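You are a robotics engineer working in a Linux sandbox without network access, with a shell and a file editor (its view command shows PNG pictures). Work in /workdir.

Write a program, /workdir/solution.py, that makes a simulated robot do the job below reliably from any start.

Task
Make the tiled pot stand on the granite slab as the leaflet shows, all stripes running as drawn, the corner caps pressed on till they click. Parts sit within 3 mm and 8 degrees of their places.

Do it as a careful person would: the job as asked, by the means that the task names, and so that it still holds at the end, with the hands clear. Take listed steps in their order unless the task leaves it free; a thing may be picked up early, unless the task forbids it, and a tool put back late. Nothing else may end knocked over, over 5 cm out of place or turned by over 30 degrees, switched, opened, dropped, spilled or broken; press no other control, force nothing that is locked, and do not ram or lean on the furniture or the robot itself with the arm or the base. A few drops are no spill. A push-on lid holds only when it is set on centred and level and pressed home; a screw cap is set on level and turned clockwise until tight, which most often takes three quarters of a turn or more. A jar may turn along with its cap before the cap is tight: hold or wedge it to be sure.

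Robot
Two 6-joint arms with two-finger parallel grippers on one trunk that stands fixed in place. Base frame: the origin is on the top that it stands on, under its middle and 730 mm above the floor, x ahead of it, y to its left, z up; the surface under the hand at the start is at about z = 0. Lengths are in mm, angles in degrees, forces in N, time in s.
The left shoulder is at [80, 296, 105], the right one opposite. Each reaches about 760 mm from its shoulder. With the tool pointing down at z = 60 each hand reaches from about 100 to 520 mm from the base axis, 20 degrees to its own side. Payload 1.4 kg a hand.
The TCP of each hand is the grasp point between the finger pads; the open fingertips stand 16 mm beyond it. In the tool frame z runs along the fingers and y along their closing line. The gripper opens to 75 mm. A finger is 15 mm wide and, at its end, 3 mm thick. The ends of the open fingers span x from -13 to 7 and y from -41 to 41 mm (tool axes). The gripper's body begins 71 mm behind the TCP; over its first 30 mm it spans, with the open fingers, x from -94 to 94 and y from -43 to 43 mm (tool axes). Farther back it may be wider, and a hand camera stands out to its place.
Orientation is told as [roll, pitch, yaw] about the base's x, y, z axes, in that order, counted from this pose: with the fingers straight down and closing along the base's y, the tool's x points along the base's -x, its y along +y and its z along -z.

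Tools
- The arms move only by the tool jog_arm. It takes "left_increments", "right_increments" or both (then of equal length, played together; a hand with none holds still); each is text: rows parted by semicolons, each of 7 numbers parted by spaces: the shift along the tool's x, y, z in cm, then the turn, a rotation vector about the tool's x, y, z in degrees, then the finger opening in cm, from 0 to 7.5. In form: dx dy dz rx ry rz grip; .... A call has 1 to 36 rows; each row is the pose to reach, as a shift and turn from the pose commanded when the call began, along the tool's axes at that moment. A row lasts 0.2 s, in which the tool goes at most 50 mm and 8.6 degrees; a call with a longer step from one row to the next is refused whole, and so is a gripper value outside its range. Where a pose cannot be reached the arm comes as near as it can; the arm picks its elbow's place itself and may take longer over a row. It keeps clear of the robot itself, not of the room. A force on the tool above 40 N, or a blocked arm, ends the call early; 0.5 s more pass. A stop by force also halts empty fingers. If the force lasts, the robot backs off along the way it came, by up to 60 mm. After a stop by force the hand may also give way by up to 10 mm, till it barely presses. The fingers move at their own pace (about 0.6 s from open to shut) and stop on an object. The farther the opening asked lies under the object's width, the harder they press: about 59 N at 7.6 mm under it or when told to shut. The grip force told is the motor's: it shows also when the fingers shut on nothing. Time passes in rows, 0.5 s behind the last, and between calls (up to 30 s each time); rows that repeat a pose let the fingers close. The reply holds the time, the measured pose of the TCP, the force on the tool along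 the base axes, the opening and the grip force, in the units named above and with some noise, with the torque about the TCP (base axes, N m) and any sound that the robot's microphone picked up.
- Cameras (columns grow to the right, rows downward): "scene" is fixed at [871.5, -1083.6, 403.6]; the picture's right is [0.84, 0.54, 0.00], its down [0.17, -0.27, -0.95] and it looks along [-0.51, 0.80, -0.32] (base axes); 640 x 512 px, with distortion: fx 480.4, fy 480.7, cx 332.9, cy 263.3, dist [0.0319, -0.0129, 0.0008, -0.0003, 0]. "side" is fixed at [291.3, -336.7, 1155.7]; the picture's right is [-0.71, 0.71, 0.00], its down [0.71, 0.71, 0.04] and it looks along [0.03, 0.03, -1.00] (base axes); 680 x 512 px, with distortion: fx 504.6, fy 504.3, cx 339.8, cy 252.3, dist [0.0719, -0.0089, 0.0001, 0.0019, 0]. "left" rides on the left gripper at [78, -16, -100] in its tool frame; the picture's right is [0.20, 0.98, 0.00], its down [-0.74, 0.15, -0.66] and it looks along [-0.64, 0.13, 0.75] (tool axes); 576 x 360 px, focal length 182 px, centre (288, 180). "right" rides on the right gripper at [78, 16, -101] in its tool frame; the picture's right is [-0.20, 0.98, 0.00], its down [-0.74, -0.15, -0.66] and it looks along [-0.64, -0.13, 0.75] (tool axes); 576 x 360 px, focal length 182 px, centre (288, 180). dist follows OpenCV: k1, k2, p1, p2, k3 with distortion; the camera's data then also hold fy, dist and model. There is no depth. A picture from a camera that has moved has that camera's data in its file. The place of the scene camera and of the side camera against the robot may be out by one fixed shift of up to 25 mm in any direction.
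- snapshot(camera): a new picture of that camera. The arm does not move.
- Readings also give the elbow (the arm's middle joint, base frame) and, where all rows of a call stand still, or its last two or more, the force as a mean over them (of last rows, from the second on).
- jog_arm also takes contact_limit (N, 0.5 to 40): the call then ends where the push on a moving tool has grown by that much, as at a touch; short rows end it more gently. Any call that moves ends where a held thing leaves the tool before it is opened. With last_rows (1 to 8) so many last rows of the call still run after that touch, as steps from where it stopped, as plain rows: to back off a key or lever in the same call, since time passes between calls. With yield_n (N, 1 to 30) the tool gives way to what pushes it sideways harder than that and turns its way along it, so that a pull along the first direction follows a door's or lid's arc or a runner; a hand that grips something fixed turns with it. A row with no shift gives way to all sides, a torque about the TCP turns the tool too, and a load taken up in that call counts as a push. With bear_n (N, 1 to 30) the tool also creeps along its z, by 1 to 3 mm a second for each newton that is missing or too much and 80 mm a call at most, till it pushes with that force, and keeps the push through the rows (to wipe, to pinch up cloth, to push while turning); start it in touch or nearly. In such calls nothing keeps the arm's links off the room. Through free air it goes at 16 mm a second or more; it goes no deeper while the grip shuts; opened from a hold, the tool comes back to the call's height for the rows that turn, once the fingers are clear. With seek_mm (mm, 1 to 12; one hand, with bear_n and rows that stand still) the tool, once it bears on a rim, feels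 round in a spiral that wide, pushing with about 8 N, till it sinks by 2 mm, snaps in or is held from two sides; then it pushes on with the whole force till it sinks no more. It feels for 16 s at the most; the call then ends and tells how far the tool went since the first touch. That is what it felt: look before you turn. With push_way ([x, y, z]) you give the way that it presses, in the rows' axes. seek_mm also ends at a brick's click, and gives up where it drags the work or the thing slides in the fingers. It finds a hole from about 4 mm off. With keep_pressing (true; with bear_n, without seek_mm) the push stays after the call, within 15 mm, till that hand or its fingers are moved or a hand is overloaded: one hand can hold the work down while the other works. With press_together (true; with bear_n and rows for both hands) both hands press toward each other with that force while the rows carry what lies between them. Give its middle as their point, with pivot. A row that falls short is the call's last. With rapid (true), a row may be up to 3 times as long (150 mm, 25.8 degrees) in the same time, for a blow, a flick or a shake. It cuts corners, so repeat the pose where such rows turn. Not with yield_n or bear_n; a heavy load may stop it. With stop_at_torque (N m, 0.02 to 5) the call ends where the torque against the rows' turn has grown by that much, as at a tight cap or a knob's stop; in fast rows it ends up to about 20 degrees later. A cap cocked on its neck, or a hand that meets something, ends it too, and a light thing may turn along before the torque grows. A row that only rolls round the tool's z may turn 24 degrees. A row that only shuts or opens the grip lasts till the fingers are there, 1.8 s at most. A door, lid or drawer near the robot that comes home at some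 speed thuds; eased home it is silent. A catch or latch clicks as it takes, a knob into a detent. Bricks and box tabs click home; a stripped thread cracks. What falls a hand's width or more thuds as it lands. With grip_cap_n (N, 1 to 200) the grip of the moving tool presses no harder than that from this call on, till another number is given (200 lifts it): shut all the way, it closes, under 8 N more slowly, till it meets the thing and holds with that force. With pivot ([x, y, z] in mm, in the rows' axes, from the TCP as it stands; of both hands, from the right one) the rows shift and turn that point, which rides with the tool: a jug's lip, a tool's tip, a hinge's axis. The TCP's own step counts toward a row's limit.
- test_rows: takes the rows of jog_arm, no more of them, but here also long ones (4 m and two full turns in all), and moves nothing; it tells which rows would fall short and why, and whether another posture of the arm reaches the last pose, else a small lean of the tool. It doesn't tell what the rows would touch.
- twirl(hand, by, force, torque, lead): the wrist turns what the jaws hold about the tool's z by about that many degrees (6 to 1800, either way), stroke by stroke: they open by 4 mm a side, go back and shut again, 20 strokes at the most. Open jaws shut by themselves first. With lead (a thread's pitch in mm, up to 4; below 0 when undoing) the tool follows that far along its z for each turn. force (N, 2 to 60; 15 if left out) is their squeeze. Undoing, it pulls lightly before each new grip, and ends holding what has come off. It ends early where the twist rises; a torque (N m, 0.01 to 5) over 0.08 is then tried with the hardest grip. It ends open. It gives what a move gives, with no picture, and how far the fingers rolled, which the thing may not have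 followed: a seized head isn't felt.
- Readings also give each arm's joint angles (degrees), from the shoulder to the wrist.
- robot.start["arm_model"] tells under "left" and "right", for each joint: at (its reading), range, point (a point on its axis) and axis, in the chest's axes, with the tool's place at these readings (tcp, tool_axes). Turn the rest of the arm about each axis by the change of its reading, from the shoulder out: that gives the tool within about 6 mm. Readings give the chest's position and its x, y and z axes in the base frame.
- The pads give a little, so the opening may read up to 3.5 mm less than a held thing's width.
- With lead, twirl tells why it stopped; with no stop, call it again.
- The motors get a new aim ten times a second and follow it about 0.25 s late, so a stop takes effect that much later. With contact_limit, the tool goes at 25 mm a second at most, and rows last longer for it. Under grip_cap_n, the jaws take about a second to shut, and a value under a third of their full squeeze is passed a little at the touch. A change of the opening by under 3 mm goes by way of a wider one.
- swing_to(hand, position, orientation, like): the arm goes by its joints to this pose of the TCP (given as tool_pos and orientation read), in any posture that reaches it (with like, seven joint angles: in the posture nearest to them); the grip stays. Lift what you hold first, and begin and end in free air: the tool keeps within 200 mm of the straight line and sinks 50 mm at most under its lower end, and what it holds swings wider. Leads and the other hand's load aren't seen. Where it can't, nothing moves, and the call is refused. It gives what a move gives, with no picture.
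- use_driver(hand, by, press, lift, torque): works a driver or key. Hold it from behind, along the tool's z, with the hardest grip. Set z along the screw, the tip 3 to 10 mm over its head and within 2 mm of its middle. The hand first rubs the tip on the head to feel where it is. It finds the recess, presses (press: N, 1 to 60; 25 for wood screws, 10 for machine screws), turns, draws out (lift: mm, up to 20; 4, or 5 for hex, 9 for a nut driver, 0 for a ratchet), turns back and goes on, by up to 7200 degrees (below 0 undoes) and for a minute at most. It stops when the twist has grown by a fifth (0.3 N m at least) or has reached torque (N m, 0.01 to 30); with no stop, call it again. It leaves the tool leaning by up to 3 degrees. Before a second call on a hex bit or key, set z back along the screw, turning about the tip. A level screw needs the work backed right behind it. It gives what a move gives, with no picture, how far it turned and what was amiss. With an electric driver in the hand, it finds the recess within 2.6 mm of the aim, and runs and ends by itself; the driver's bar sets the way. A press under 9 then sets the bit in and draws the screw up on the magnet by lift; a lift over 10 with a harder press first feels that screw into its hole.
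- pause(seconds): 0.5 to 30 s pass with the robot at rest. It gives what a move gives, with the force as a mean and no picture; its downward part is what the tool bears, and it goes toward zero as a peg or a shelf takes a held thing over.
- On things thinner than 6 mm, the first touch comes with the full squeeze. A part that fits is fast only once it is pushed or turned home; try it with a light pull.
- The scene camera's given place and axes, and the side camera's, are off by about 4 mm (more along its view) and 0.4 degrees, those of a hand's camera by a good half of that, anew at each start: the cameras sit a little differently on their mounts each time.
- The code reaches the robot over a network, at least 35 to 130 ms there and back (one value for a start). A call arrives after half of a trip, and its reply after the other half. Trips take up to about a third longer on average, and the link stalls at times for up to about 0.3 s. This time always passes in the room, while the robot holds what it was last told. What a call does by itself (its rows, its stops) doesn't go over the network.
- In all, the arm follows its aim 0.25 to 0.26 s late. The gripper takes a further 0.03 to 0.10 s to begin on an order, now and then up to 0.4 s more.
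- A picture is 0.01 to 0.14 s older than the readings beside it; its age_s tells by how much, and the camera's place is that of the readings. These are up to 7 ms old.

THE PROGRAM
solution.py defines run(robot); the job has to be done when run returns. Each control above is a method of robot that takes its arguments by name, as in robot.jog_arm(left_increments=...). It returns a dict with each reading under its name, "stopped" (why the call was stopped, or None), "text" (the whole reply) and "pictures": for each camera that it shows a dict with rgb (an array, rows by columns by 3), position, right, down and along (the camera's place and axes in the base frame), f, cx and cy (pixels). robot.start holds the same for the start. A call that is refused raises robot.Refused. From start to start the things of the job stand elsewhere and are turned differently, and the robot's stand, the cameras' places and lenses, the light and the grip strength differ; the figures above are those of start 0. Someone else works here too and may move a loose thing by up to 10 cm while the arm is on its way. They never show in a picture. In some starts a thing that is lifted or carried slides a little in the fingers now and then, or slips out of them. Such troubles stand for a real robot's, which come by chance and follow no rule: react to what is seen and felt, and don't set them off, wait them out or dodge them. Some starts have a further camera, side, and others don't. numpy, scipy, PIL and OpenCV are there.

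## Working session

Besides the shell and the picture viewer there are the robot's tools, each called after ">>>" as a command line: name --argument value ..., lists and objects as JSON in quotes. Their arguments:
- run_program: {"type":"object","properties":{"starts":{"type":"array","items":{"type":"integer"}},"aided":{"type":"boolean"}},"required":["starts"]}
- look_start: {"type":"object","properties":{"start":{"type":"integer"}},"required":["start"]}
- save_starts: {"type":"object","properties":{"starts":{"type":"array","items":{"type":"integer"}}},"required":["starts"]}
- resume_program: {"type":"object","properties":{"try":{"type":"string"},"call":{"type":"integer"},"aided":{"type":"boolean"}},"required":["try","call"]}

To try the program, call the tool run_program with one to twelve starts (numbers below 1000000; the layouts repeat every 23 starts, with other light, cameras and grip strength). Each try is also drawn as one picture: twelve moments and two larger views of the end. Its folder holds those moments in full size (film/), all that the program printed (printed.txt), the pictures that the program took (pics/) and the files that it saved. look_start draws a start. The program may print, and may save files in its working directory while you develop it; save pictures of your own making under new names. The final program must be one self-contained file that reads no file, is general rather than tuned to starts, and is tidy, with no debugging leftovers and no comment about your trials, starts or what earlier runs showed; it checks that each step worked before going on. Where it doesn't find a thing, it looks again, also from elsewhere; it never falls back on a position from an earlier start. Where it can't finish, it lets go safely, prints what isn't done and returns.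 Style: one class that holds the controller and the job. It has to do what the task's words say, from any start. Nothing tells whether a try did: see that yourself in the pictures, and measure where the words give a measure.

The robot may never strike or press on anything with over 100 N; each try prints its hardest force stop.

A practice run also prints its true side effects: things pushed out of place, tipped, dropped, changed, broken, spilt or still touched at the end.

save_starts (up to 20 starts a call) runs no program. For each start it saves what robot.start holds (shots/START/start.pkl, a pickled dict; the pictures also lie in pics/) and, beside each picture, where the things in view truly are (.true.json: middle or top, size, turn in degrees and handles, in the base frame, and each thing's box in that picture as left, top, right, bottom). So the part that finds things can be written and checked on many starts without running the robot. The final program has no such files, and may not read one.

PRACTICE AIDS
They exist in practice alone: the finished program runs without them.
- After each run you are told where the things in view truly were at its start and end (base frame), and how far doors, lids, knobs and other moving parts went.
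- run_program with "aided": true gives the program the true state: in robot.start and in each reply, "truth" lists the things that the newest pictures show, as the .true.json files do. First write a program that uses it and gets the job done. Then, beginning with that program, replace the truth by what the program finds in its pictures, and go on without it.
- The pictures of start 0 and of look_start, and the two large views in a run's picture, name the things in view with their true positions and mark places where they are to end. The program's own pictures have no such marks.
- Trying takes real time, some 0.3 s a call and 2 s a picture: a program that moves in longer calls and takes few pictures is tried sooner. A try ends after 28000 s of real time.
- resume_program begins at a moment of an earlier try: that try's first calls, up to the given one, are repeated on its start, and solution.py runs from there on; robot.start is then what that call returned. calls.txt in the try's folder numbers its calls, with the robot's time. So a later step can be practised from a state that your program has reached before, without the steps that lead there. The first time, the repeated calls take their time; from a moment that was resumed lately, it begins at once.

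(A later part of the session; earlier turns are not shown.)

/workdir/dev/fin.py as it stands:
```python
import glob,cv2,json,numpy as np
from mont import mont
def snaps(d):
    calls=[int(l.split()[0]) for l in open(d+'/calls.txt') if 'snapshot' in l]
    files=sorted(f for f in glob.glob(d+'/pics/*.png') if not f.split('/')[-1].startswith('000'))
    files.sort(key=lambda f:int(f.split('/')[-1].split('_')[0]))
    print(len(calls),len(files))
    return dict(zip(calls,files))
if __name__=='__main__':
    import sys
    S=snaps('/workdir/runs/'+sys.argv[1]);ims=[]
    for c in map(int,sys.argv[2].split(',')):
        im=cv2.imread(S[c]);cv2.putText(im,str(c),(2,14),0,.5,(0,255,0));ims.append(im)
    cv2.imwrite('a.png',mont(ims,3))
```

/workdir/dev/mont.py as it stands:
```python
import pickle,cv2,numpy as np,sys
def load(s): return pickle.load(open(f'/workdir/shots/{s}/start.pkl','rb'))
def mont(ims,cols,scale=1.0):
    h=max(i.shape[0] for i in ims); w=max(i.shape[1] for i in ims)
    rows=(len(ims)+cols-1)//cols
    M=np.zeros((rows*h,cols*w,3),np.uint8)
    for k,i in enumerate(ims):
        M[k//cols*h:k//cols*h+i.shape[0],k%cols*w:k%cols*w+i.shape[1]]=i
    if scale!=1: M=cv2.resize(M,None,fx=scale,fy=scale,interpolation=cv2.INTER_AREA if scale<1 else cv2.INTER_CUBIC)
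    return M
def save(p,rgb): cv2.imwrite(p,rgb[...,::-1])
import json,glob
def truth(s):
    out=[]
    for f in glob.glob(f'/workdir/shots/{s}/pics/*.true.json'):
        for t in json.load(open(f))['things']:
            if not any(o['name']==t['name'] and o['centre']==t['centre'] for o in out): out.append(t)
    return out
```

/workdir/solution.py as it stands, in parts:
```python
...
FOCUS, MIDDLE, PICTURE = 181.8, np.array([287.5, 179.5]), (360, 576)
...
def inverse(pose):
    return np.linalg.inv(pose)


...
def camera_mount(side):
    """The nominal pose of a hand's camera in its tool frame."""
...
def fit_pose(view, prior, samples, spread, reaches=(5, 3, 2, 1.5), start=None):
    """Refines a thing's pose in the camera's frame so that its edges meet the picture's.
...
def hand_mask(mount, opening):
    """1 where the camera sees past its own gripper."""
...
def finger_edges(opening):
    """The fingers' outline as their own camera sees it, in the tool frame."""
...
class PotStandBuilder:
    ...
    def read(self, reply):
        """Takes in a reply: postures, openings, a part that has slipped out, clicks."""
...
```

>>> run_program --starts '[339,341,342,344,345,348,350,355,358,361,362]'

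```text
start 339: the program ran to its end; ended at 788 s after 439 calls; force stops 0; side effects: none; picture: runs/036_start339/film.png
truly, at the start (base frame, mm): granite slab middle [330.0, 50.0, 12.0], turned -90.0 degrees; brown centre tile middle [321.0, 380.0, 6.0], turned -125.0 degrees; grey striped tile middle [171.0, 112.0, 6.0], turned 60.0 degrees; grey striped tile middle [145.0, 206.0, 6.0], turned 145.0 degrees; grey striped tile middle [458.0, 238.0, 6.0], turned 29.0 degrees; grey striped tile middle [428.0, 480.0, 6.0], turned 14.0 degrees; cream striped tile middle [229.0, 213.0, 6.0], turned -54.0 degrees; cream striped tile middle [138.0, 410.0, 6.0], turned 80.0 degrees; cream striped tile middle [377.0, 229.0, 6.0], turned 146.0 degrees; cream striped tile middle [427.0, 393.0, 6.0], turned 125.0 degrees; walnut edge strip middle [544.0, -215.0, 6.0], turned 155.0 degrees; walnut edge strip middle [285.0, -139.0, 6.0], turned -21.0 degrees; walnut edge strip middle [374.0, -240.0, 6.0], turned 18.0 degrees; walnut edge strip middle [283.0, -359.0, 6.0], turned -30.0 degrees; brass corner cap middle [169.0, -29.0, 6.0], turned -125.0 degrees; brass corner cap middle [535.0, -316.0, 6.0], turned -177.0 degrees
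truly, at the end (base frame, mm): granite slab middle [330.0, 50.0, 12.0], turned -90.0 degrees; brown centre tile middle [330.0, 50.0, 22.0], turned 180.0 degrees; grey striped tile middle [278.0, 50.0, 22.0], turned 90.0 degrees; grey striped tile middle [382.0, 50.0, 22.0], turned -90.0 degrees; grey striped tile middle [330.0, -2.0, 22.0], turned 0.0 degrees; grey striped tile middle [330.0, 102.0, 22.0], turned 0.0 degrees; cream striped tile middle [278.0, 102.0, 22.0], turned -90.0 degrees; cream striped tile middle [382.0, 102.0, 22.0], turned 0.0 degrees; cream striped tile middle [278.0, -2.0, 22.0], turned 180.0 degrees; cream striped tile middle [382.0, -2.0, 22.0], turned 90.0 degrees; walnut edge strip middle [330.0, 140.0, 22.0], turned 180.0 degrees; walnut edge strip middle [241.0, 50.0, 22.0], turned 90.0 degrees; walnut edge strip middle [419.0, 51.0, 22.0], turned 90.0 degrees; walnut edge strip middle [330.0, -39.0, 22.0], turned 0.0 degrees; brass corner cap middle [241.0, -39.0, 23.0], turned 75.0 degrees; brass corner cap middle [241.0, 140.0, 22.0], turned -113.0 degrees

start 341: the program ran to its end; ended at 776 s after 421 calls; force stops 0; side effects: none; picture: runs/036_start341/film.png
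truly, at the start (base frame, mm): granite slab middle [310.0, 205.0, 12.0], turned -102.0 degrees; brown centre tile middle [423.0, 393.0, 6.0], turned -165.0 degrees; grey striped tile middle [144.0, 386.0, 6.0], turned 169.0 degrees; grey striped tile middle [269.0, 711.0, 6.0], turned 161.0 degrees; grey striped tile middle [123.0, 557.0, 6.0], turned 152.0 degrees; grey striped tile middle [507.0, 642.0, 6.0], turned -72.0 degrees; cream striped tile middle [317.0, 535.0, 6.0], turned -123.0 degrees; cream striped tile middle [466.0, 474.0, 6.0], turned 144.0 degrees; cream striped tile middle [233.0, 461.0, 6.0], turned -12.0 degrees; cream striped tile middle [477.0, 313.0, 6.0], turned 80.0 degrees; walnut edge strip middle [114.0, 91.0, 6.0], turned 85.0 degrees; walnut edge strip middle [400.0, 54.0, 6.0], turned -2.0 degrees; walnut edge strip middle [314.0, -149.0, 6.0], turned -90.0 degrees; walnut edge strip middle [518.0, -84.0, 6.0], turned 7.0 degrees; brass corner cap middle [264.0, -79.0, 6.0], turned -88.0 degrees; brass corner cap middle [460.0, 231.0, 6.0], turned 104.0 degrees
truly, at the end (base frame, mm): granite slab middle [310.0, 205.0, 12.0], turned -102.0 degrees; brown centre tile middle [310.0, 205.0, 22.0], turned 168.0 degrees; grey striped tile middle [259.0, 216.0, 22.0], turned -102.0 degrees; grey striped tile middle [300.0, 154.0, 22.0], turned -12.0 degrees; grey striped tile middle [321.0, 255.0, 22.0], turned 168.0 degrees; grey striped tile middle [361.0, 194.0, 23.0], turned -102.0 degrees; cream striped tile middle [248.0, 165.0, 22.0], turned 168.0 degrees; cream striped tile middle [372.0, 245.0, 22.0], turned 168.0 degrees; cream striped tile middle [270.0, 266.0, 22.0], turned -102.0 degrees; cream striped tile middle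 [350.0, 143.0, 22.0], turned 78.0 degrees; walnut edge strip middle [292.0, 118.0, 22.0], turned 168.0 degrees; walnut edge strip middle [223.0, 224.0, 22.0], turned -102.0 degrees; walnut edge strip middle [329.0, 292.0, 22.0], turned -12.0 degrees; walnut edge strip middle [398.0, 186.0, 22.0], turned 78.0 degrees; brass corner cap middle [379.0, 99.0, 23.0], turned 126.0 degrees; brass corner cap middle [416.0, 274.0, 22.0], turned -67.0 degrees

start 342: the program ran to its end; ended at 776 s after 417 calls; force stops 0; side effects: none; picture: runs/036_start342/film.png
truly, at the start (base frame, mm): granite slab middle [330.0, 150.0, 12.0], turned -90.0 degrees; brown centre tile middle [331.0, 587.0, 6.0], turned 93.0 degrees; grey striped tile middle [231.0, 314.0, 6.0], turned -119.0 degrees; grey striped tile middle [438.0, 391.0, 6.0], turned 98.0 degrees; grey striped tile middle [133.0, 509.0, 6.0], turned 108.0 degrees; grey striped tile middle [441.0, 306.0, 6.0], turned -129.0 degrees; cream striped tile middle [281.0, 512.0, 6.0], turned -96.0 degrees; cream striped tile middle [311.0, 325.0, 6.0], turned -86.0 degrees; cream striped tile middle [121.0, 187.0, 6.0], turned 110.0 degrees; cream striped tile middle [468.0, 501.0, 6.0], turned -101.0 degrees; walnut edge strip middle [370.0, -25.0, 6.0], turned 3.0 degrees; walnut edge strip middle [492.0, 42.0, 6.0], turned 103.0 degrees; walnut edge strip middle [419.0, -270.0, 6.0], turned -155.0 degrees; walnut edge strip middle [417.0, -135.0, 6.0], turned -3.0 degrees; brass corner cap middle [110.0, 19.0, 6.0], turned 120.0 degrees; brass corner cap middle [240.0, -185.0, 6.0], turned -42.0 degrees
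truly, at the end (base frame, mm): granite slab middle [330.0, 150.0, 12.0], turned -90.0 degrees; brown centre tile middle [330.0, 150.0, 22.0], turned 90.0 degrees; grey striped tile middle [278.0, 150.0, 22.0], turned -90.0 degrees; grey striped tile middle [330.0, 202.0, 22.0], turned 0.0 degrees; grey striped tile middle [382.0, 150.0, 22.0], turned 89.0 degrees; grey striped tile middle [330.0, 98.0, 22.0], turned 180.0 degrees; cream striped tile middle [278.0, 98.0, 22.0], turned 180.0 degrees; cream striped tile middle [278.0, 202.0, 22.0], turned 90.0 degrees; cream striped tile middle [382.0, 98.0, 22.0], turned 90.0 degrees; cream striped tile middle [382.0, 202.0, 22.0], turned 180.0 degrees; walnut edge strip middle [240.0, 150.0, 22.0], turned -90.0 degrees; walnut edge strip middle [330.0, 239.0, 22.0], turned -180.0 degrees; walnut edge strip middle [330.0, 61.0, 22.0], turned 180.0 degrees; walnut edge strip middle [420.0, 149.0, 22.0], turned 90.0 degrees; brass corner cap middle [420.0, 60.0, 22.0], turned -110.0 degrees; brass corner cap middle [241.0, 61.0, 23.0], turned -123.0 degrees

start 344: the program ran to its end; ended at 885 s after 438 calls; force stops 0; side effects: none; picture: runs/036_start344/film.png
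truly, at the start (base frame, mm): granite slab middle [323.0, -141.0, 12.0], turned -86.0 degrees; brown centre tile middle [317.0, 245.0, 6.0], turned -79.0 degrees; grey striped tile middle [240.0, 126.0, 6.0], turned -38.0 degrees; grey striped tile middle [488.0, 193.0, 6.0], turned 102.0 degrees; grey striped tile middle [162.0, 232.0, 6.0], turned 84.0 degrees; grey striped tile middle [405.0, 68.0, 6.0], turned -54.0 degrees; cream striped tile middle [182.0, 34.0, 6.0], turned 54.0 degrees; cream striped tile middle [265.0, 31.0, 6.0], turned 13.0 degrees; cream striped tile middle [157.0, -65.0, 6.0], turned -133.0 degrees; cream striped tile middle [106.0, -149.0, 6.0], turned 106.0 degrees; walnut edge strip middle [324.0, -307.0, 6.0], turned -169.0 degrees; walnut edge strip middle [149.0, -574.0, 6.0], turned -150.0 degrees; walnut edge strip middle [464.0, -252.0, 6.0], turned 84.0 degrees; walnut edge strip middle [426.0, -489.0, 6.0], turned 171.0 degrees; brass corner cap middle [460.0, -123.0, 6.0], turned -4.0 degrees; brass corner cap middle [175.0, -260.0, 6.0], turned 88.0 degrees
truly, at the end (base frame, mm): granite slab middle [323.0, -141.0, 12.0], turned -86.0 degrees; brown centre tile middle [323.0, -140.0, 22.0], turned -177.0 degrees; grey striped tile middle [375.0, -138.0, 22.0], turned -86.0 degrees; grey striped tile middle [327.0, -193.0, 22.0], turned 4.0 degrees; grey striped tile middle [271.0, -145.0, 22.0], turned -86.0 degrees; grey striped tile middle [320.0, -89.0, 22.0], turned -176.0 degrees; cream striped tile middle [268.0, -92.0, 22.0], turned -86.0 degrees; cream striped tile middle [372.0, -86.0, 22.0], turned 4.0 degrees; cream striped tile middle [274.0, -196.0, 22.0], turned -176.0 degrees; cream striped tile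 middle [378.0, -190.0, 22.0], turned 94.0 degrees; walnut edge strip middle [234.0, -147.0, 22.0], turned -86.0 degrees; walnut edge strip middle [329.0, -231.0, 22.0], turned 4.0 degrees; walnut edge strip middle [413.0, -135.0, 22.0], turned 94.0 degrees; walnut edge strip middle [318.0, -52.0, 22.0], turned -177.0 degrees; brass corner cap middle [228.0, -57.0, 23.0], turned 47.0 degrees; brass corner cap middle [239.0, -236.0, 23.0], turned 135.0 degrees

start 345: the program ran to its end; ended at 908 s after 474 calls; force stops 0; side effects: none; picture: runs/036_start345/film.png
truly, at the start (base frame, mm): granite slab middle [354.0, -350.0, 12.0], turned -101.0 degrees; brown centre tile middle [222.0, -155.0, 6.0], turned 66.0 degrees; grey striped tile middle [328.0, 144.0, 6.0], turned -51.0 degrees; grey striped tile middle [168.0, -54.0, 6.0], turned 28.0 degrees; grey striped tile middle [53.0, -115.0, 6.0], turned -52.0 degrees; grey striped tile middle [128.0, -209.0, 6.0], turned -47.0 degrees; cream striped tile middle [410.0, -74.0, 6.0], turned -94.0 degrees; cream striped tile middle [225.0, 132.0, 6.0], turned 179.0 degrees; cream striped tile middle [349.0, 23.0, 6.0], turned 69.0 degrees; cream striped tile middle [247.0, -13.0, 6.0], turned -60.0 degrees; walnut edge strip middle [583.0, -421.0, 6.0], turned 21.0 degrees; walnut edge strip middle [588.0, -256.0, 6.0], turned -107.0 degrees; walnut edge strip middle [464.0, -598.0, 6.0], turned 145.0 degrees; walnut edge strip middle [781.0, -356.0, 6.0], turned -84.0 degrees; brass corner cap middle [573.0, -140.0, 6.0], turned -124.0 degrees; brass corner cap middle [473.0, -176.0, 6.0], turned -168.0 degrees
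truly, at the end (base frame, mm): granite slab middle [354.0, -350.0, 12.0], turned -101.0 degrees; brown centre tile middle [355.0, -349.0, 22.0], turned -101.0 degrees; grey striped tile middle [365.0, -299.0, 22.0], turned -11.0 degrees; grey striped tile middle [304.0, -340.0, 22.0], turned -101.0 degrees; grey striped tile middle [344.0, -401.0, 22.0], turned 169.0 degrees; grey striped tile middle [406.0, -361.0, 22.0], turned -102.0 degrees; cream striped tile middle [314.0, -289.0, 22.0], turned -101.0 degrees; cream striped tile middle [416.0, -309.0, 22.0], turned 169.0 degrees; cream striped tile middle [395.0, -411.0, 22.0], turned -101.0 degrees; cream striped tile middle [293.0, -390.0, 22.0], turned 168.0 degrees; walnut edge strip middle [337.0, -437.0, 22.0], turned -12.0 degrees; walnut edge strip middle [443.0, -367.0, 22.0], turned -101.0 degrees; walnut edge strip middle [267.0, -332.0, 22.0], turned -101.0 degrees; walnut edge strip middle [373.0, -262.0, 22.0], turned 169.0 degrees; brass corner cap middle [460.0, -280.0, 23.0], turned -157.0 degrees; brass corner cap middle [285.0, -245.0, 23.0], turned 70.0 degrees

start 348: the program ran to its end; ended at 1000 s after 534 calls; force stops 0; side effects: none; picture: runs/036_start348/film.png
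truly, at the start (base frame, mm): granite slab middle [465.0, -181.0, 12.0], turned -132.0 degrees; brown centre tile middle [379.0, 165.0, 6.0], turned 15.0 degrees; grey striped tile middle [274.0, 58.0, 6.0], turned 35.0 degrees; grey striped tile middle [269.0, -72.0, 6.0], turned 37.0 degrees; grey striped tile middle [157.0, -12.0, 6.0], turned 25.0 degrees; grey striped tile middle [298.0, 268.0, 6.0], turned -23.0 degrees; cream striped tile middle [355.0, -46.0, 6.0], turned -87.0 degrees; cream striped tile middle [185.0, 249.0, 6.0], turned 39.0 degrees; cream striped tile middle [119.0, -194.0, 6.0], turned 68.0 degrees; cream striped tile middle [300.0, -249.0, 6.0], turned -118.0 degrees; walnut edge strip middle [408.0, -394.0, 6.0], turned -73.0 degrees; walnut edge strip middle [542.0, -327.0, 6.0], turned 33.0 degrees; walnut edge strip middle [640.0, -324.0, 6.0], turned 41.0 degrees; walnut edge strip middle [700.0, -357.0, 6.0], turned -153.0 degrees; brass corner cap middle [551.0, -409.0, 6.0], turned 22.0 degrees; brass corner cap middle [741.0, -416.0, 6.0], turned -165.0 degrees
truly, at the end (base frame, mm): granite slab middle [465.0, -181.0, 12.0], turned -132.0 degrees; brown centre tile middle [465.0, -181.0, 22.0], turned 48.0 degrees; grey striped tile middle [504.0, -216.0, 22.0], turned -132.0 degrees; grey striped tile middle [431.0, -219.0, 22.0], turned -42.0 degrees; grey striped tile middle [426.0, -146.0, 22.0], turned -132.0 degrees; grey striped tile middle [500.0, -142.0, 22.0], turned -42.0 degrees; cream striped tile middle [470.0, -254.0, 22.0], turned -132.0 degrees; cream striped tile middle [462.0, -108.0, 22.0], turned -131.0 degrees; cream striped tile middle [539.0, -177.0, 22.0], turned 138.0 degrees; cream striped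 tile middle [392.0, -185.0, 22.0], turned 138.0 degrees; walnut edge strip middle [405.0, -248.0, 22.0], turned -42.0 degrees; walnut edge strip middle [398.0, -121.0, 22.0], turned 48.0 degrees; walnut edge strip middle [533.0, -241.0, 22.0], turned 48.0 degrees; walnut edge strip middle [525.0, -114.0, 22.0], turned -42.0 degrees; brass corner cap middle [339.0, -188.0, 22.0], turned 60.0 degrees; brass corner cap middle [458.0, -55.0, 22.0], turned -117.0 degrees

start 350: the program ran to its end; ended at 978 s after 514 calls; force stops 0; side effects: none; picture: runs/036_start350/film.png
truly, at the start (base frame, mm): granite slab middle [400.0, -145.0, 12.0], turned -45.0 degrees; brown centre tile middle [-4.0, -127.0, 6.0], turned -20.0 degrees; grey striped tile middle [223.0, 225.0, 6.0], turned -157.0 degrees; grey striped tile middle [84.0, -95.0, 6.0], turned -143.0 degrees; grey striped tile middle [155.0, -17.0, 6.0], turned 138.0 degrees; grey striped tile middle [174.0, -117.0, 6.0], turned -89.0 degrees; cream striped tile middle [324.0, 150.0, 6.0], turned -88.0 degrees; cream striped tile middle [231.0, -287.0, 6.0], turned 48.0 degrees; cream striped tile middle [576.0, -108.0, 6.0], turned -58.0 degrees; cream striped tile middle [285.0, 34.0, 6.0], turned -30.0 degrees; walnut edge strip middle [487.0, -427.0, 6.0], turned -146.0 degrees; walnut edge strip middle [580.0, -253.0, 6.0], turned 70.0 degrees; walnut edge strip middle [599.0, -580.0, 6.0], turned -88.0 degrees; walnut edge strip middle [798.0, -321.0, 6.0], turned 178.0 degrees; brass corner cap middle [493.0, -322.0, 6.0], turned 97.0 degrees; brass corner cap middle [268.0, -233.0, 6.0], turned 116.0 degrees
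truly, at the end (base frame, mm): granite slab middle [400.0, -145.0, 12.0], turned -45.0 degrees; brown centre tile middle [399.0, -145.0, 22.0], turned -45.0 degrees; grey striped tile middle [437.0, -108.0, 22.0], turned 135.0 degrees; grey striped tile middle [437.0, -181.0, 22.0], turned 45.0 degrees; grey striped tile middle [363.0, -108.0, 22.0], turned 45.0 degrees; grey striped tile middle [364.0, -182.0, 22.0], turned -45.0 degrees; cream striped tile middle [399.0, -71.0, 22.0], turned -135.0 degrees; cream striped tile middle [326.0, -145.0, 22.0], turned -45.0 degrees; cream striped tile middle [473.0, -145.0, 22.0], turned -45.0 degrees; cream striped tile middle [400.0, -219.0, 22.0], turned -135.0 degrees; walnut edge strip middle [337.0, -209.0, 22.0], turned 135.0 degrees; walnut edge strip middle [463.0, -82.0, 22.0], turned -45.0 degrees; walnut edge strip middle [336.0, -82.0, 22.0], turned -135.0 degrees; walnut edge strip middle [464.0, -208.0, 22.0], turned -135.0 degrees; brass corner cap middle [399.0, -18.0, 22.0], turned 135.0 degrees; brass corner cap middle [273.0, -145.0, 23.0], turned 50.0 degrees

start 355: the program ran to its end; ended at 862 s after 440 calls; force stops 0; side effects: none; picture: runs/036_start355/film.png
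truly, at the start (base frame, mm): granite slab middle [336.0, 58.0, 12.0], turned -91.0 degrees; brown centre tile middle [395.0, 511.0, 6.0], turned 118.0 degrees; grey striped tile middle [129.0, 94.0, 6.0], turned -37.0 degrees; grey striped tile middle [136.0, 232.0, 6.0], turned -178.0 degrees; grey striped tile middle [534.0, 288.0, 6.0], turned -30.0 degrees; grey striped tile middle [256.0, 239.0, 6.0], turned 160.0 degrees; cream striped tile middle [351.0, 297.0, 6.0], turned -62.0 degrees; cream striped tile middle [184.0, 422.0, 6.0], turned 73.0 degrees; cream striped tile middle [449.0, 297.0, 6.0], turned -153.0 degrees; cream striped tile middle [176.0, 315.0, 6.0], turned -178.0 degrees; walnut edge strip middle [39.0, -181.0, 6.0], turned 7.0 degrees; walnut edge strip middle [198.0, -364.0, 6.0], turned -14.0 degrees; walnut edge strip middle [338.0, -283.0, 6.0], turned -113.0 degrees; walnut edge strip middle [379.0, -132.0, 6.0], turned 164.0 degrees; brass corner cap middle [104.0, -117.0, 6.0], turned -10.0 degrees; brass corner cap middle [249.0, -276.0, 6.0], turned -81.0 degrees
truly, at the end (base frame, mm): granite slab middle [336.0, 58.0, 12.0], turned -91.0 degrees; brown centre tile middle [335.0, 58.0, 22.0], turned 90.0 degrees; grey striped tile middle [335.0, 7.0, 22.0], turned -1.0 degrees; grey striped tile middle [388.0, 58.0, 22.0], turned -91.0 degrees; grey striped tile middle [336.0, 111.0, 22.0], turned 180.0 degrees; grey striped tile middle [283.0, 59.0, 22.0], turned 89.0 degrees; cream striped tile middle [283.0, 6.0, 22.0], turned 180.0 degrees; cream striped tile middle [284.0, 111.0, 22.0], turned -91.0 degrees; cream striped tile middle [388.0, 110.0, 22.0], turned 180.0 degrees; cream striped tile middle [387.0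, 6.0, 22.0], turned -90.0 degrees; walnut edge strip middle [246.0, 59.0, 22.0], turned -91.0 degrees; walnut edge strip middle [336.0, 148.0, 22.0], turned 179.0 degrees; walnut edge strip middle [426.0, 58.0, 22.0], turned -91.0 degrees; walnut edge strip middle [334.0, -32.0, 22.0], turned 179.0 degrees; brass corner cap middle [245.0, -31.0, 23.0], turned 89.0 degrees; brass corner cap middle [424.0, -32.0, 22.0], turned 69.0 degrees

start 358: the program ran to its end; ended at 838 s after 451 calls; force stops 0; side effects: none; picture: runs/036_start358/film.png
truly, at the start (base frame, mm): granite slab middle [330.0, -150.0, 12.0], turned -90.0 degrees; brown centre tile middle [301.0, 173.0, 6.0], turned 90.0 degrees; grey striped tile middle [134.0, 191.0, 6.0], turned 103.0 degrees; grey striped tile middle [492.0, -105.0, 6.0], turned -164.0 degrees; grey striped tile middle [218.0, 106.0, 6.0], turned 139.0 degrees; grey striped tile middle [126.0, -27.0, 6.0], turned -48.0 degrees; cream striped tile middle [424.0, 281.0, 6.0], turned 32.0 degrees; cream striped tile middle [398.0, 104.0, 6.0], turned -28.0 degrees; cream striped tile middle [171.0, -132.0, 6.0], turned -52.0 degrees; cream striped tile middle [405.0, 15.0, 6.0], turned -19.0 degrees; walnut edge strip middle [426.0, -302.0, 6.0], turned -173.0 degrees; walnut edge strip middle [257.0, -380.0, 6.0], turned -155.0 degrees; walnut edge strip middle [203.0, -516.0, 6.0], turned -171.0 degrees; walnut edge strip middle [461.0, -512.0, 6.0], turned -91.0 degrees; brass corner cap middle [139.0, -325.0, 6.0], turned -93.0 degrees; brass corner cap middle [183.0, -231.0, 6.0], turned 23.0 degrees
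truly, at the end (base frame, mm): granite slab middle [330.0, -150.0, 12.0], turned -90.0 degrees; brown centre tile middle [330.0, -150.0, 22.0], turned 0.0 degrees; grey striped tile middle [382.0, -150.0, 22.0], turned 90.0 degrees; grey striped tile middle [330.0, -98.0, 22.0], turned 180.0 degrees; grey striped tile middle [330.0, -202.0, 22.0], turned 180.0 degrees; grey striped tile middle [278.0, -150.0, 22.0], turned -90.0 degrees; cream striped tile middle [382.0, -98.0, 22.0], turned 0.0 degrees; cream striped tile middle [382.0, -202.0, 22.0], turned -91.0 degrees; cream striped tile middle [278.0, -202.0, 22.0], turned -180.0 degrees; cream striped tile middle [278.0, -98.0, 22.0], turned -90.0 degrees; walnut edge strip middle [241.0, -151.0, 22.0], turned -90.0 degrees; walnut edge strip middle [420.0, -150.0, 22.0], turned -90.0 degrees; walnut edge strip middle [330.0, -240.0, 22.0], turned 180.0 degrees; walnut edge strip middle [331.0, -61.0, 22.0], turned 0.0 degrees; brass corner cap middle [420.0, -240.0, 22.0], turned 76.0 degrees; brass corner cap middle [241.0, -239.0, 22.0], turned -36.0 degrees

start 361: the program ran to its end; ended at 869 s after 461 calls; force stops 0; side effects: none; picture: runs/036_start361/film.png
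truly, at the start (base frame, mm): granite slab middle [410.0, -226.0, 12.0], turned -45.0 degrees; brown centre tile middle [172.0, -227.0, 6.0], turned 151.0 degrees; grey striped tile middle [171.0, 42.0, 6.0], turned -42.0 degrees; grey striped tile middle [135.0, -115.0, 6.0], turned 70.0 degrees; grey striped tile middle [34.0, -167.0, 6.0], turned -61.0 degrees; grey striped tile middle [249.0, -26.0, 6.0], turned 59.0 degrees; cream striped tile middle [339.0, 96.0, 6.0], turned -34.0 degrees; cream striped tile middle [258.0, 148.0, 6.0], turned -17.0 degrees; cream striped tile middle [247.0, -139.0, 6.0], turned 60.0 degrees; cream striped tile middle [200.0, -341.0, 6.0], turned -46.0 degrees; walnut edge strip middle [514.0, -397.0, 6.0], turned 60.0 degrees; walnut edge strip middle [746.0, -386.0, 6.0], turned -144.0 degrees; walnut edge strip middle [594.0, -532.0, 6.0], turned -31.0 degrees; walnut edge strip middle [512.0, -305.0, 6.0], turned -137.0 degrees; brass corner cap middle [487.0, -585.0, 6.0], turned 36.0 degrees; brass corner cap middle [334.0, -355.0, 6.0], turned -160.0 degrees
truly, at the end (base frame, mm): granite slab middle [410.0, -226.0, 12.0], turned -45.0 degrees; brown centre tile middle [410.0, -226.0, 22.0], turned 135.0 degrees; grey striped tile middle [447.0, -263.0, 22.0], turned -135.0 degrees; grey striped tile middle [373.0, -263.0, 22.0], turned -45.0 degrees; grey striped tile middle [447.0, -190.0, 22.0], turned -45.0 degrees; grey striped tile middle [373.0, -189.0, 22.0], turned -135.0 degrees; cream striped tile middle [484.0, -226.0, 22.0], turned -45.0 degrees; cream striped tile middle [410.0, -153.0, 22.0], turned -135.0 degrees; cream striped tile middle [410.0, -299.0, 22.0], turned 45.0 degrees; cream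 striped tile middle [337.0, -226.0, 22.0], turned -45.0 degrees; walnut edge strip middle [347.0, -290.0, 22.0], turned 135.0 degrees; walnut edge strip middle [473.0, -290.0, 22.0], turned -135.0 degrees; walnut edge strip middle [474.0, -163.0, 22.0], turned -45.0 degrees; walnut edge strip middle [347.0, -164.0, 22.0], turned -135.0 degrees; brass corner cap middle [410.0, -100.0, 22.0], turned 80.0 degrees; brass corner cap middle [284.0, -227.0, 23.0], turned -105.0 degrees

start 362: the program ran to its end; ended at 787 s after 445 calls; force stops 0; side effects: none; picture: runs/036_start362/film.png
truly, at the start (base frame, mm): granite slab middle [330.0, 50.0, 12.0], turned -90.0 degrees; brown centre tile middle [321.0, 380.0, 6.0], turned -125.0 degrees; grey striped tile middle [171.0, 112.0, 6.0], turned 60.0 degrees; grey striped tile middle [145.0, 206.0, 6.0], turned 145.0 degrees; grey striped tile middle [458.0, 238.0, 6.0], turned 29.0 degrees; grey striped tile middle [428.0, 480.0, 6.0], turned 14.0 degrees; cream striped tile middle [229.0, 213.0, 6.0], turned -54.0 degrees; cream striped tile middle [138.0, 410.0, 6.0], turned 80.0 degrees; cream striped tile middle [377.0, 229.0, 6.0], turned 146.0 degrees; cream striped tile middle [427.0, 393.0, 6.0], turned 125.0 degrees; walnut edge strip middle [544.0, -215.0, 6.0], turned 155.0 degrees; walnut edge strip middle [285.0, -139.0, 6.0], turned -21.0 degrees; walnut edge strip middle [374.0, -240.0, 6.0], turned 18.0 degrees; walnut edge strip middle [283.0, -359.0, 6.0], turned -30.0 degrees; brass corner cap middle [169.0, -29.0, 6.0], turned -125.0 degrees; brass corner cap middle [535.0, -316.0, 6.0], turned -177.0 degrees
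truly, at the end (base frame, mm): granite slab middle [330.0, 50.0, 12.0], turned -90.0 degrees; brown centre tile middle [330.0, 50.0, 22.0], turned 180.0 degrees; grey striped tile middle [278.0, 50.0, 22.0], turned 90.0 degrees; grey striped tile middle [382.0, 50.0, 22.0], turned -90.0 degrees; grey striped tile middle [330.0, -2.0, 22.0], turned 0.0 degrees; grey striped tile middle [330.0, 102.0, 22.0], turned 0.0 degrees; cream striped tile middle [279.0, 102.0, 22.0], turned -90.0 degrees; cream striped tile middle [382.0, 102.0, 22.0], turned 0.0 degrees; cream striped tile middle [278.0, -2.0, 22.0], turned 180.0 degrees; cream striped tile middle [382.0, -2.0, 22.0], turned 90.0 degrees; walnut edge strip middle [331.0, 140.0, 22.0], turned -180.0 degrees; walnut edge strip middle [241.0, 49.0, 22.0], turned 90.0 degrees; walnut edge strip middle [420.0, 49.0, 22.0], turned 90.0 degrees; walnut edge strip middle [330.0, -40.0, 22.0], turned 0.0 degrees; brass corner cap middle [241.0, -39.0, 23.0], turned -130.0 degrees; brass corner cap middle [241.0, 140.0, 22.0], turned -109.0 degrees
```

```bash
cd /workdir/dev; cmp ../solution.py ../runs/036_start362/solution.py && echo same; python3 - <<'E' | grep -v '^[0-9]* [0-9]*$'
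from off import *
from fin import snaps
ims=[];cand=[]
for d in sorted(glob.glob('/workdir/runs/036_*')):
    S=snaps(d);C=sorted(S);im=cv2.imread(S[C[-2]]);cv2.putText(im,d[-3:],(2,14),0,.5,(0,255,0));ims.append(im[:260,60:516])
    closed={1:False,-1:False};out=[];prev={1:True,-1:True}
    for c in C:
        side=1 if 'left' in S[c] else -1
        img=cv2.imread(S[c]);still=Record(image=img[...,::-1].astype(np.float32),clear=np.ones(PICTURE,np.float32))
        g=cv2.GaussianBlur(img.mean(2),(0,0),1)[262:345,140:440]
        if not closed[side] and c<25: globals()['ref%d'%(side+1)]=g
        ref=globals()['ref%d'%(side+1)]
        m=cv2.erode(1-hand_mask(camera_mount(side),75),np.ones((9,9),np.uint8))[262:345,140:440]>0
        hp=lambda a:(np.log(a+5)-cv2.GaussianBlur(np.log(a+5),(0,0),4))[m]
        sh=[fit_pose(still,inverse(camera_mount(side)),finger_edges(o),(2,2,2,.01,.01,.01),(4,3,2)).share for o in (75,68,61)]
        op=sh[0]>0.5 and sh[0]>max(sh[1:])+0.1
        if c>60 and sh[0]<0.25: closed[side]=True
        if closed[side] and op and not prev[side]: out.append(c);cv2.putText(img,f'{d[-3:]}:{c}',(2,24),0,.9,(0,255,0),2);cand.append(img)
        prev[side]=op
    print(d[-3:],'fully opened again at',out,'printed:',repr(open(d+'/printed.txt').read()))
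cv2.imwrite('a.png',mont(ims,4))
if cand: cv2.imwrite('b.png',mont(cand[:20],4,0.7))
E
```

```text
same
339 fully opened again at [] printed: ''
341 fully opened again at [285] printed: ''
342 fully opened again at [] printed: ''
344 fully opened again at [] printed: ''
345 fully opened again at [426] printed: ''
348 fully opened again at [] printed: ''
350 fully opened again at [] printed: ''
355 fully opened again at [284, 403] printed: ''
358 fully opened again at [] printed: ''
361 fully opened again at [291, 321, 325, 396] printed: ''
362 fully opened again at [329, 361, 374, 389, 406] printed: ''
```

View /workdir/dev/a.png

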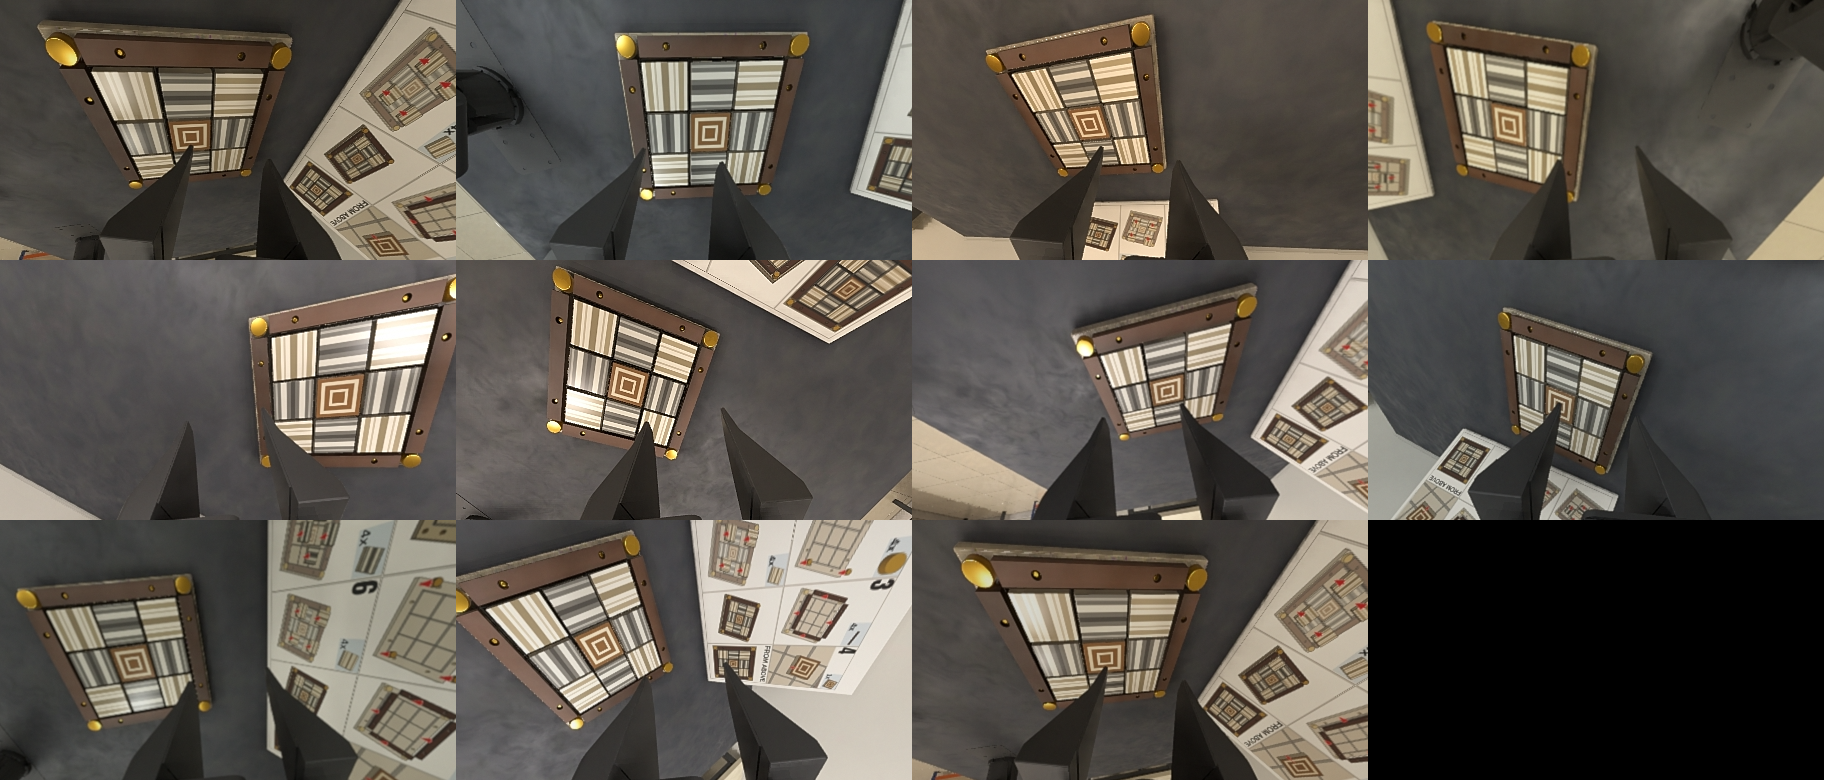

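View /workdir/dev/b.png

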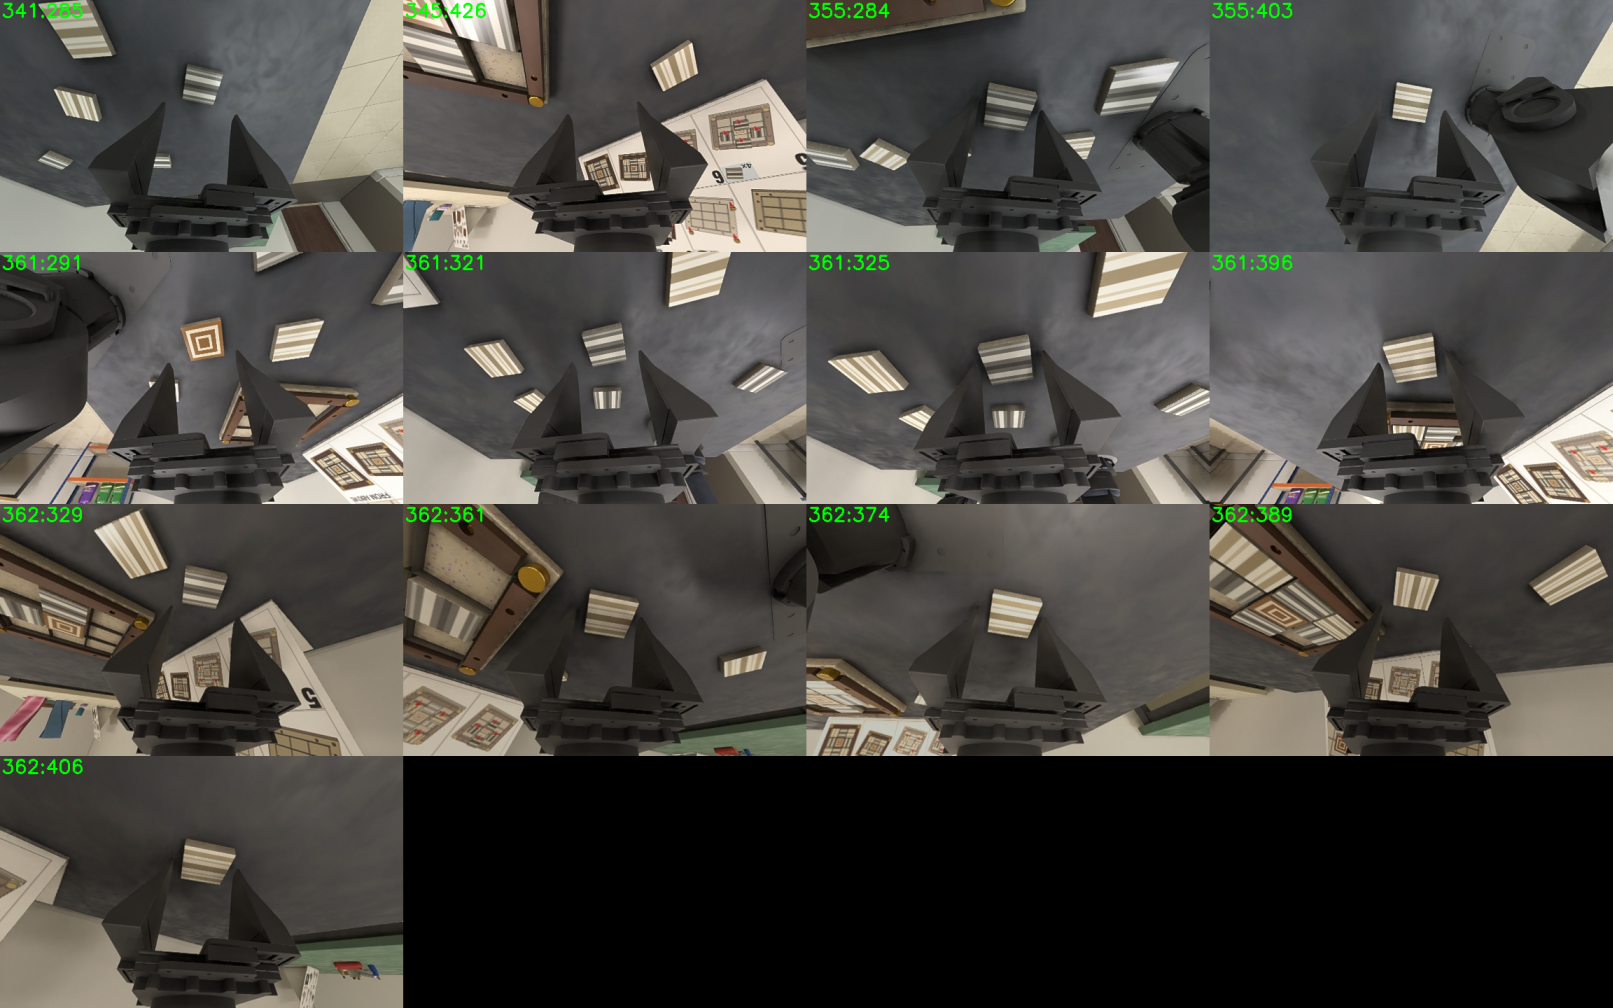

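```bash
cd /workdir; head -12 solution.py; tail -6 solution.py; grep -n -i "open(\|pickle\|imwrite\|truth\|start [0-9]\|trial\|^class " solution.py
```

```text
"""Assembles the tiled pot stand: corner caps, edge strips, centre tile, grey tiles, cream tiles.

Lengths are in mm, angles in degrees.  Poses are 4 x 4 matrices; a part's frame lies in the
middle of its underside, with x along its stripes or its length.
"""
import itertools
from contextlib import suppress
from functools import lru_cache
from types import SimpleNamespace as Record

import cv2
import numpy as np
            for arm in self.arms:
                self.park(arm)


def run(robot):
    PotStandBuilder(robot).work()
1162:class PotStandBuilder:
```

```bash
cd /workdir/dev; cmp ../solution.py ../runs/036_start362/solution.py && echo same; C=$(awk '$4=="snapshot" && $1>=414 && $1<=440{printf "%s,", $1}' ../runs/036_start345/calls.txt | sed 's/,$//' | cut -d, -f1-9); echo $C; python3 fin.py 036_start345 $C
```

```text
same
414,416,418,420,426,429,431,435,437
166 166
```

View /workdir/dev/a.png

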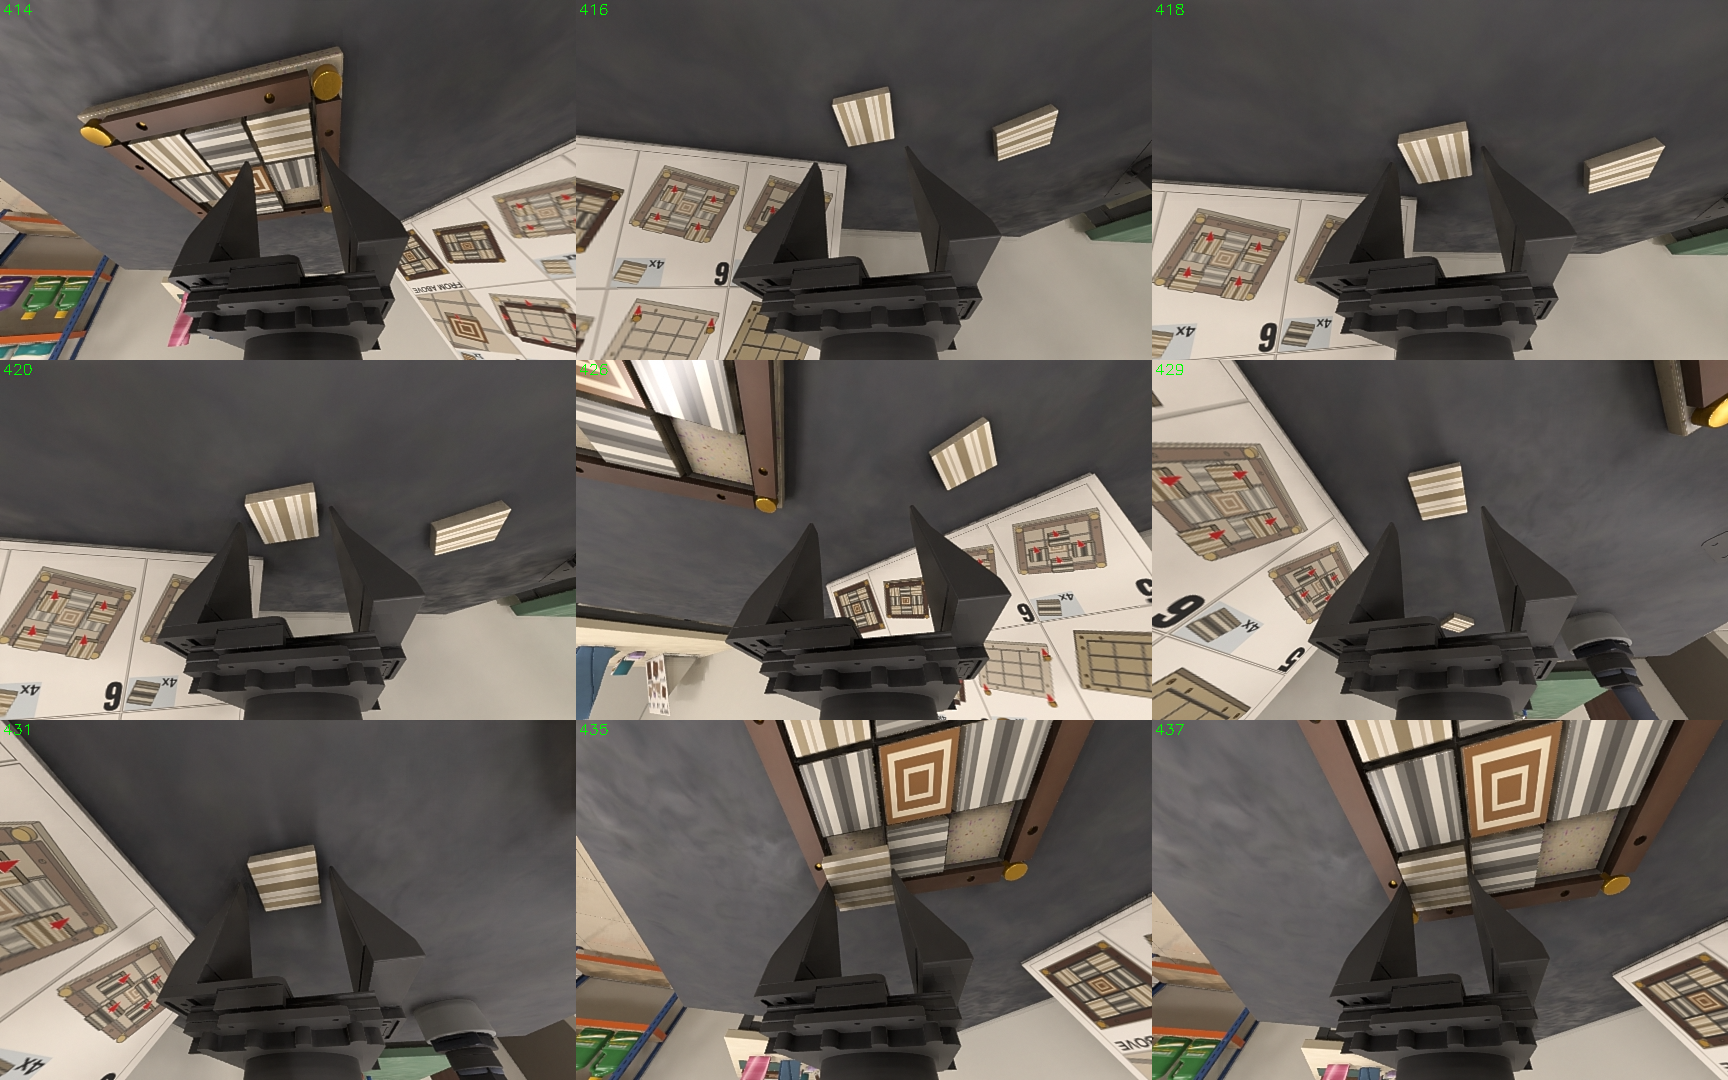

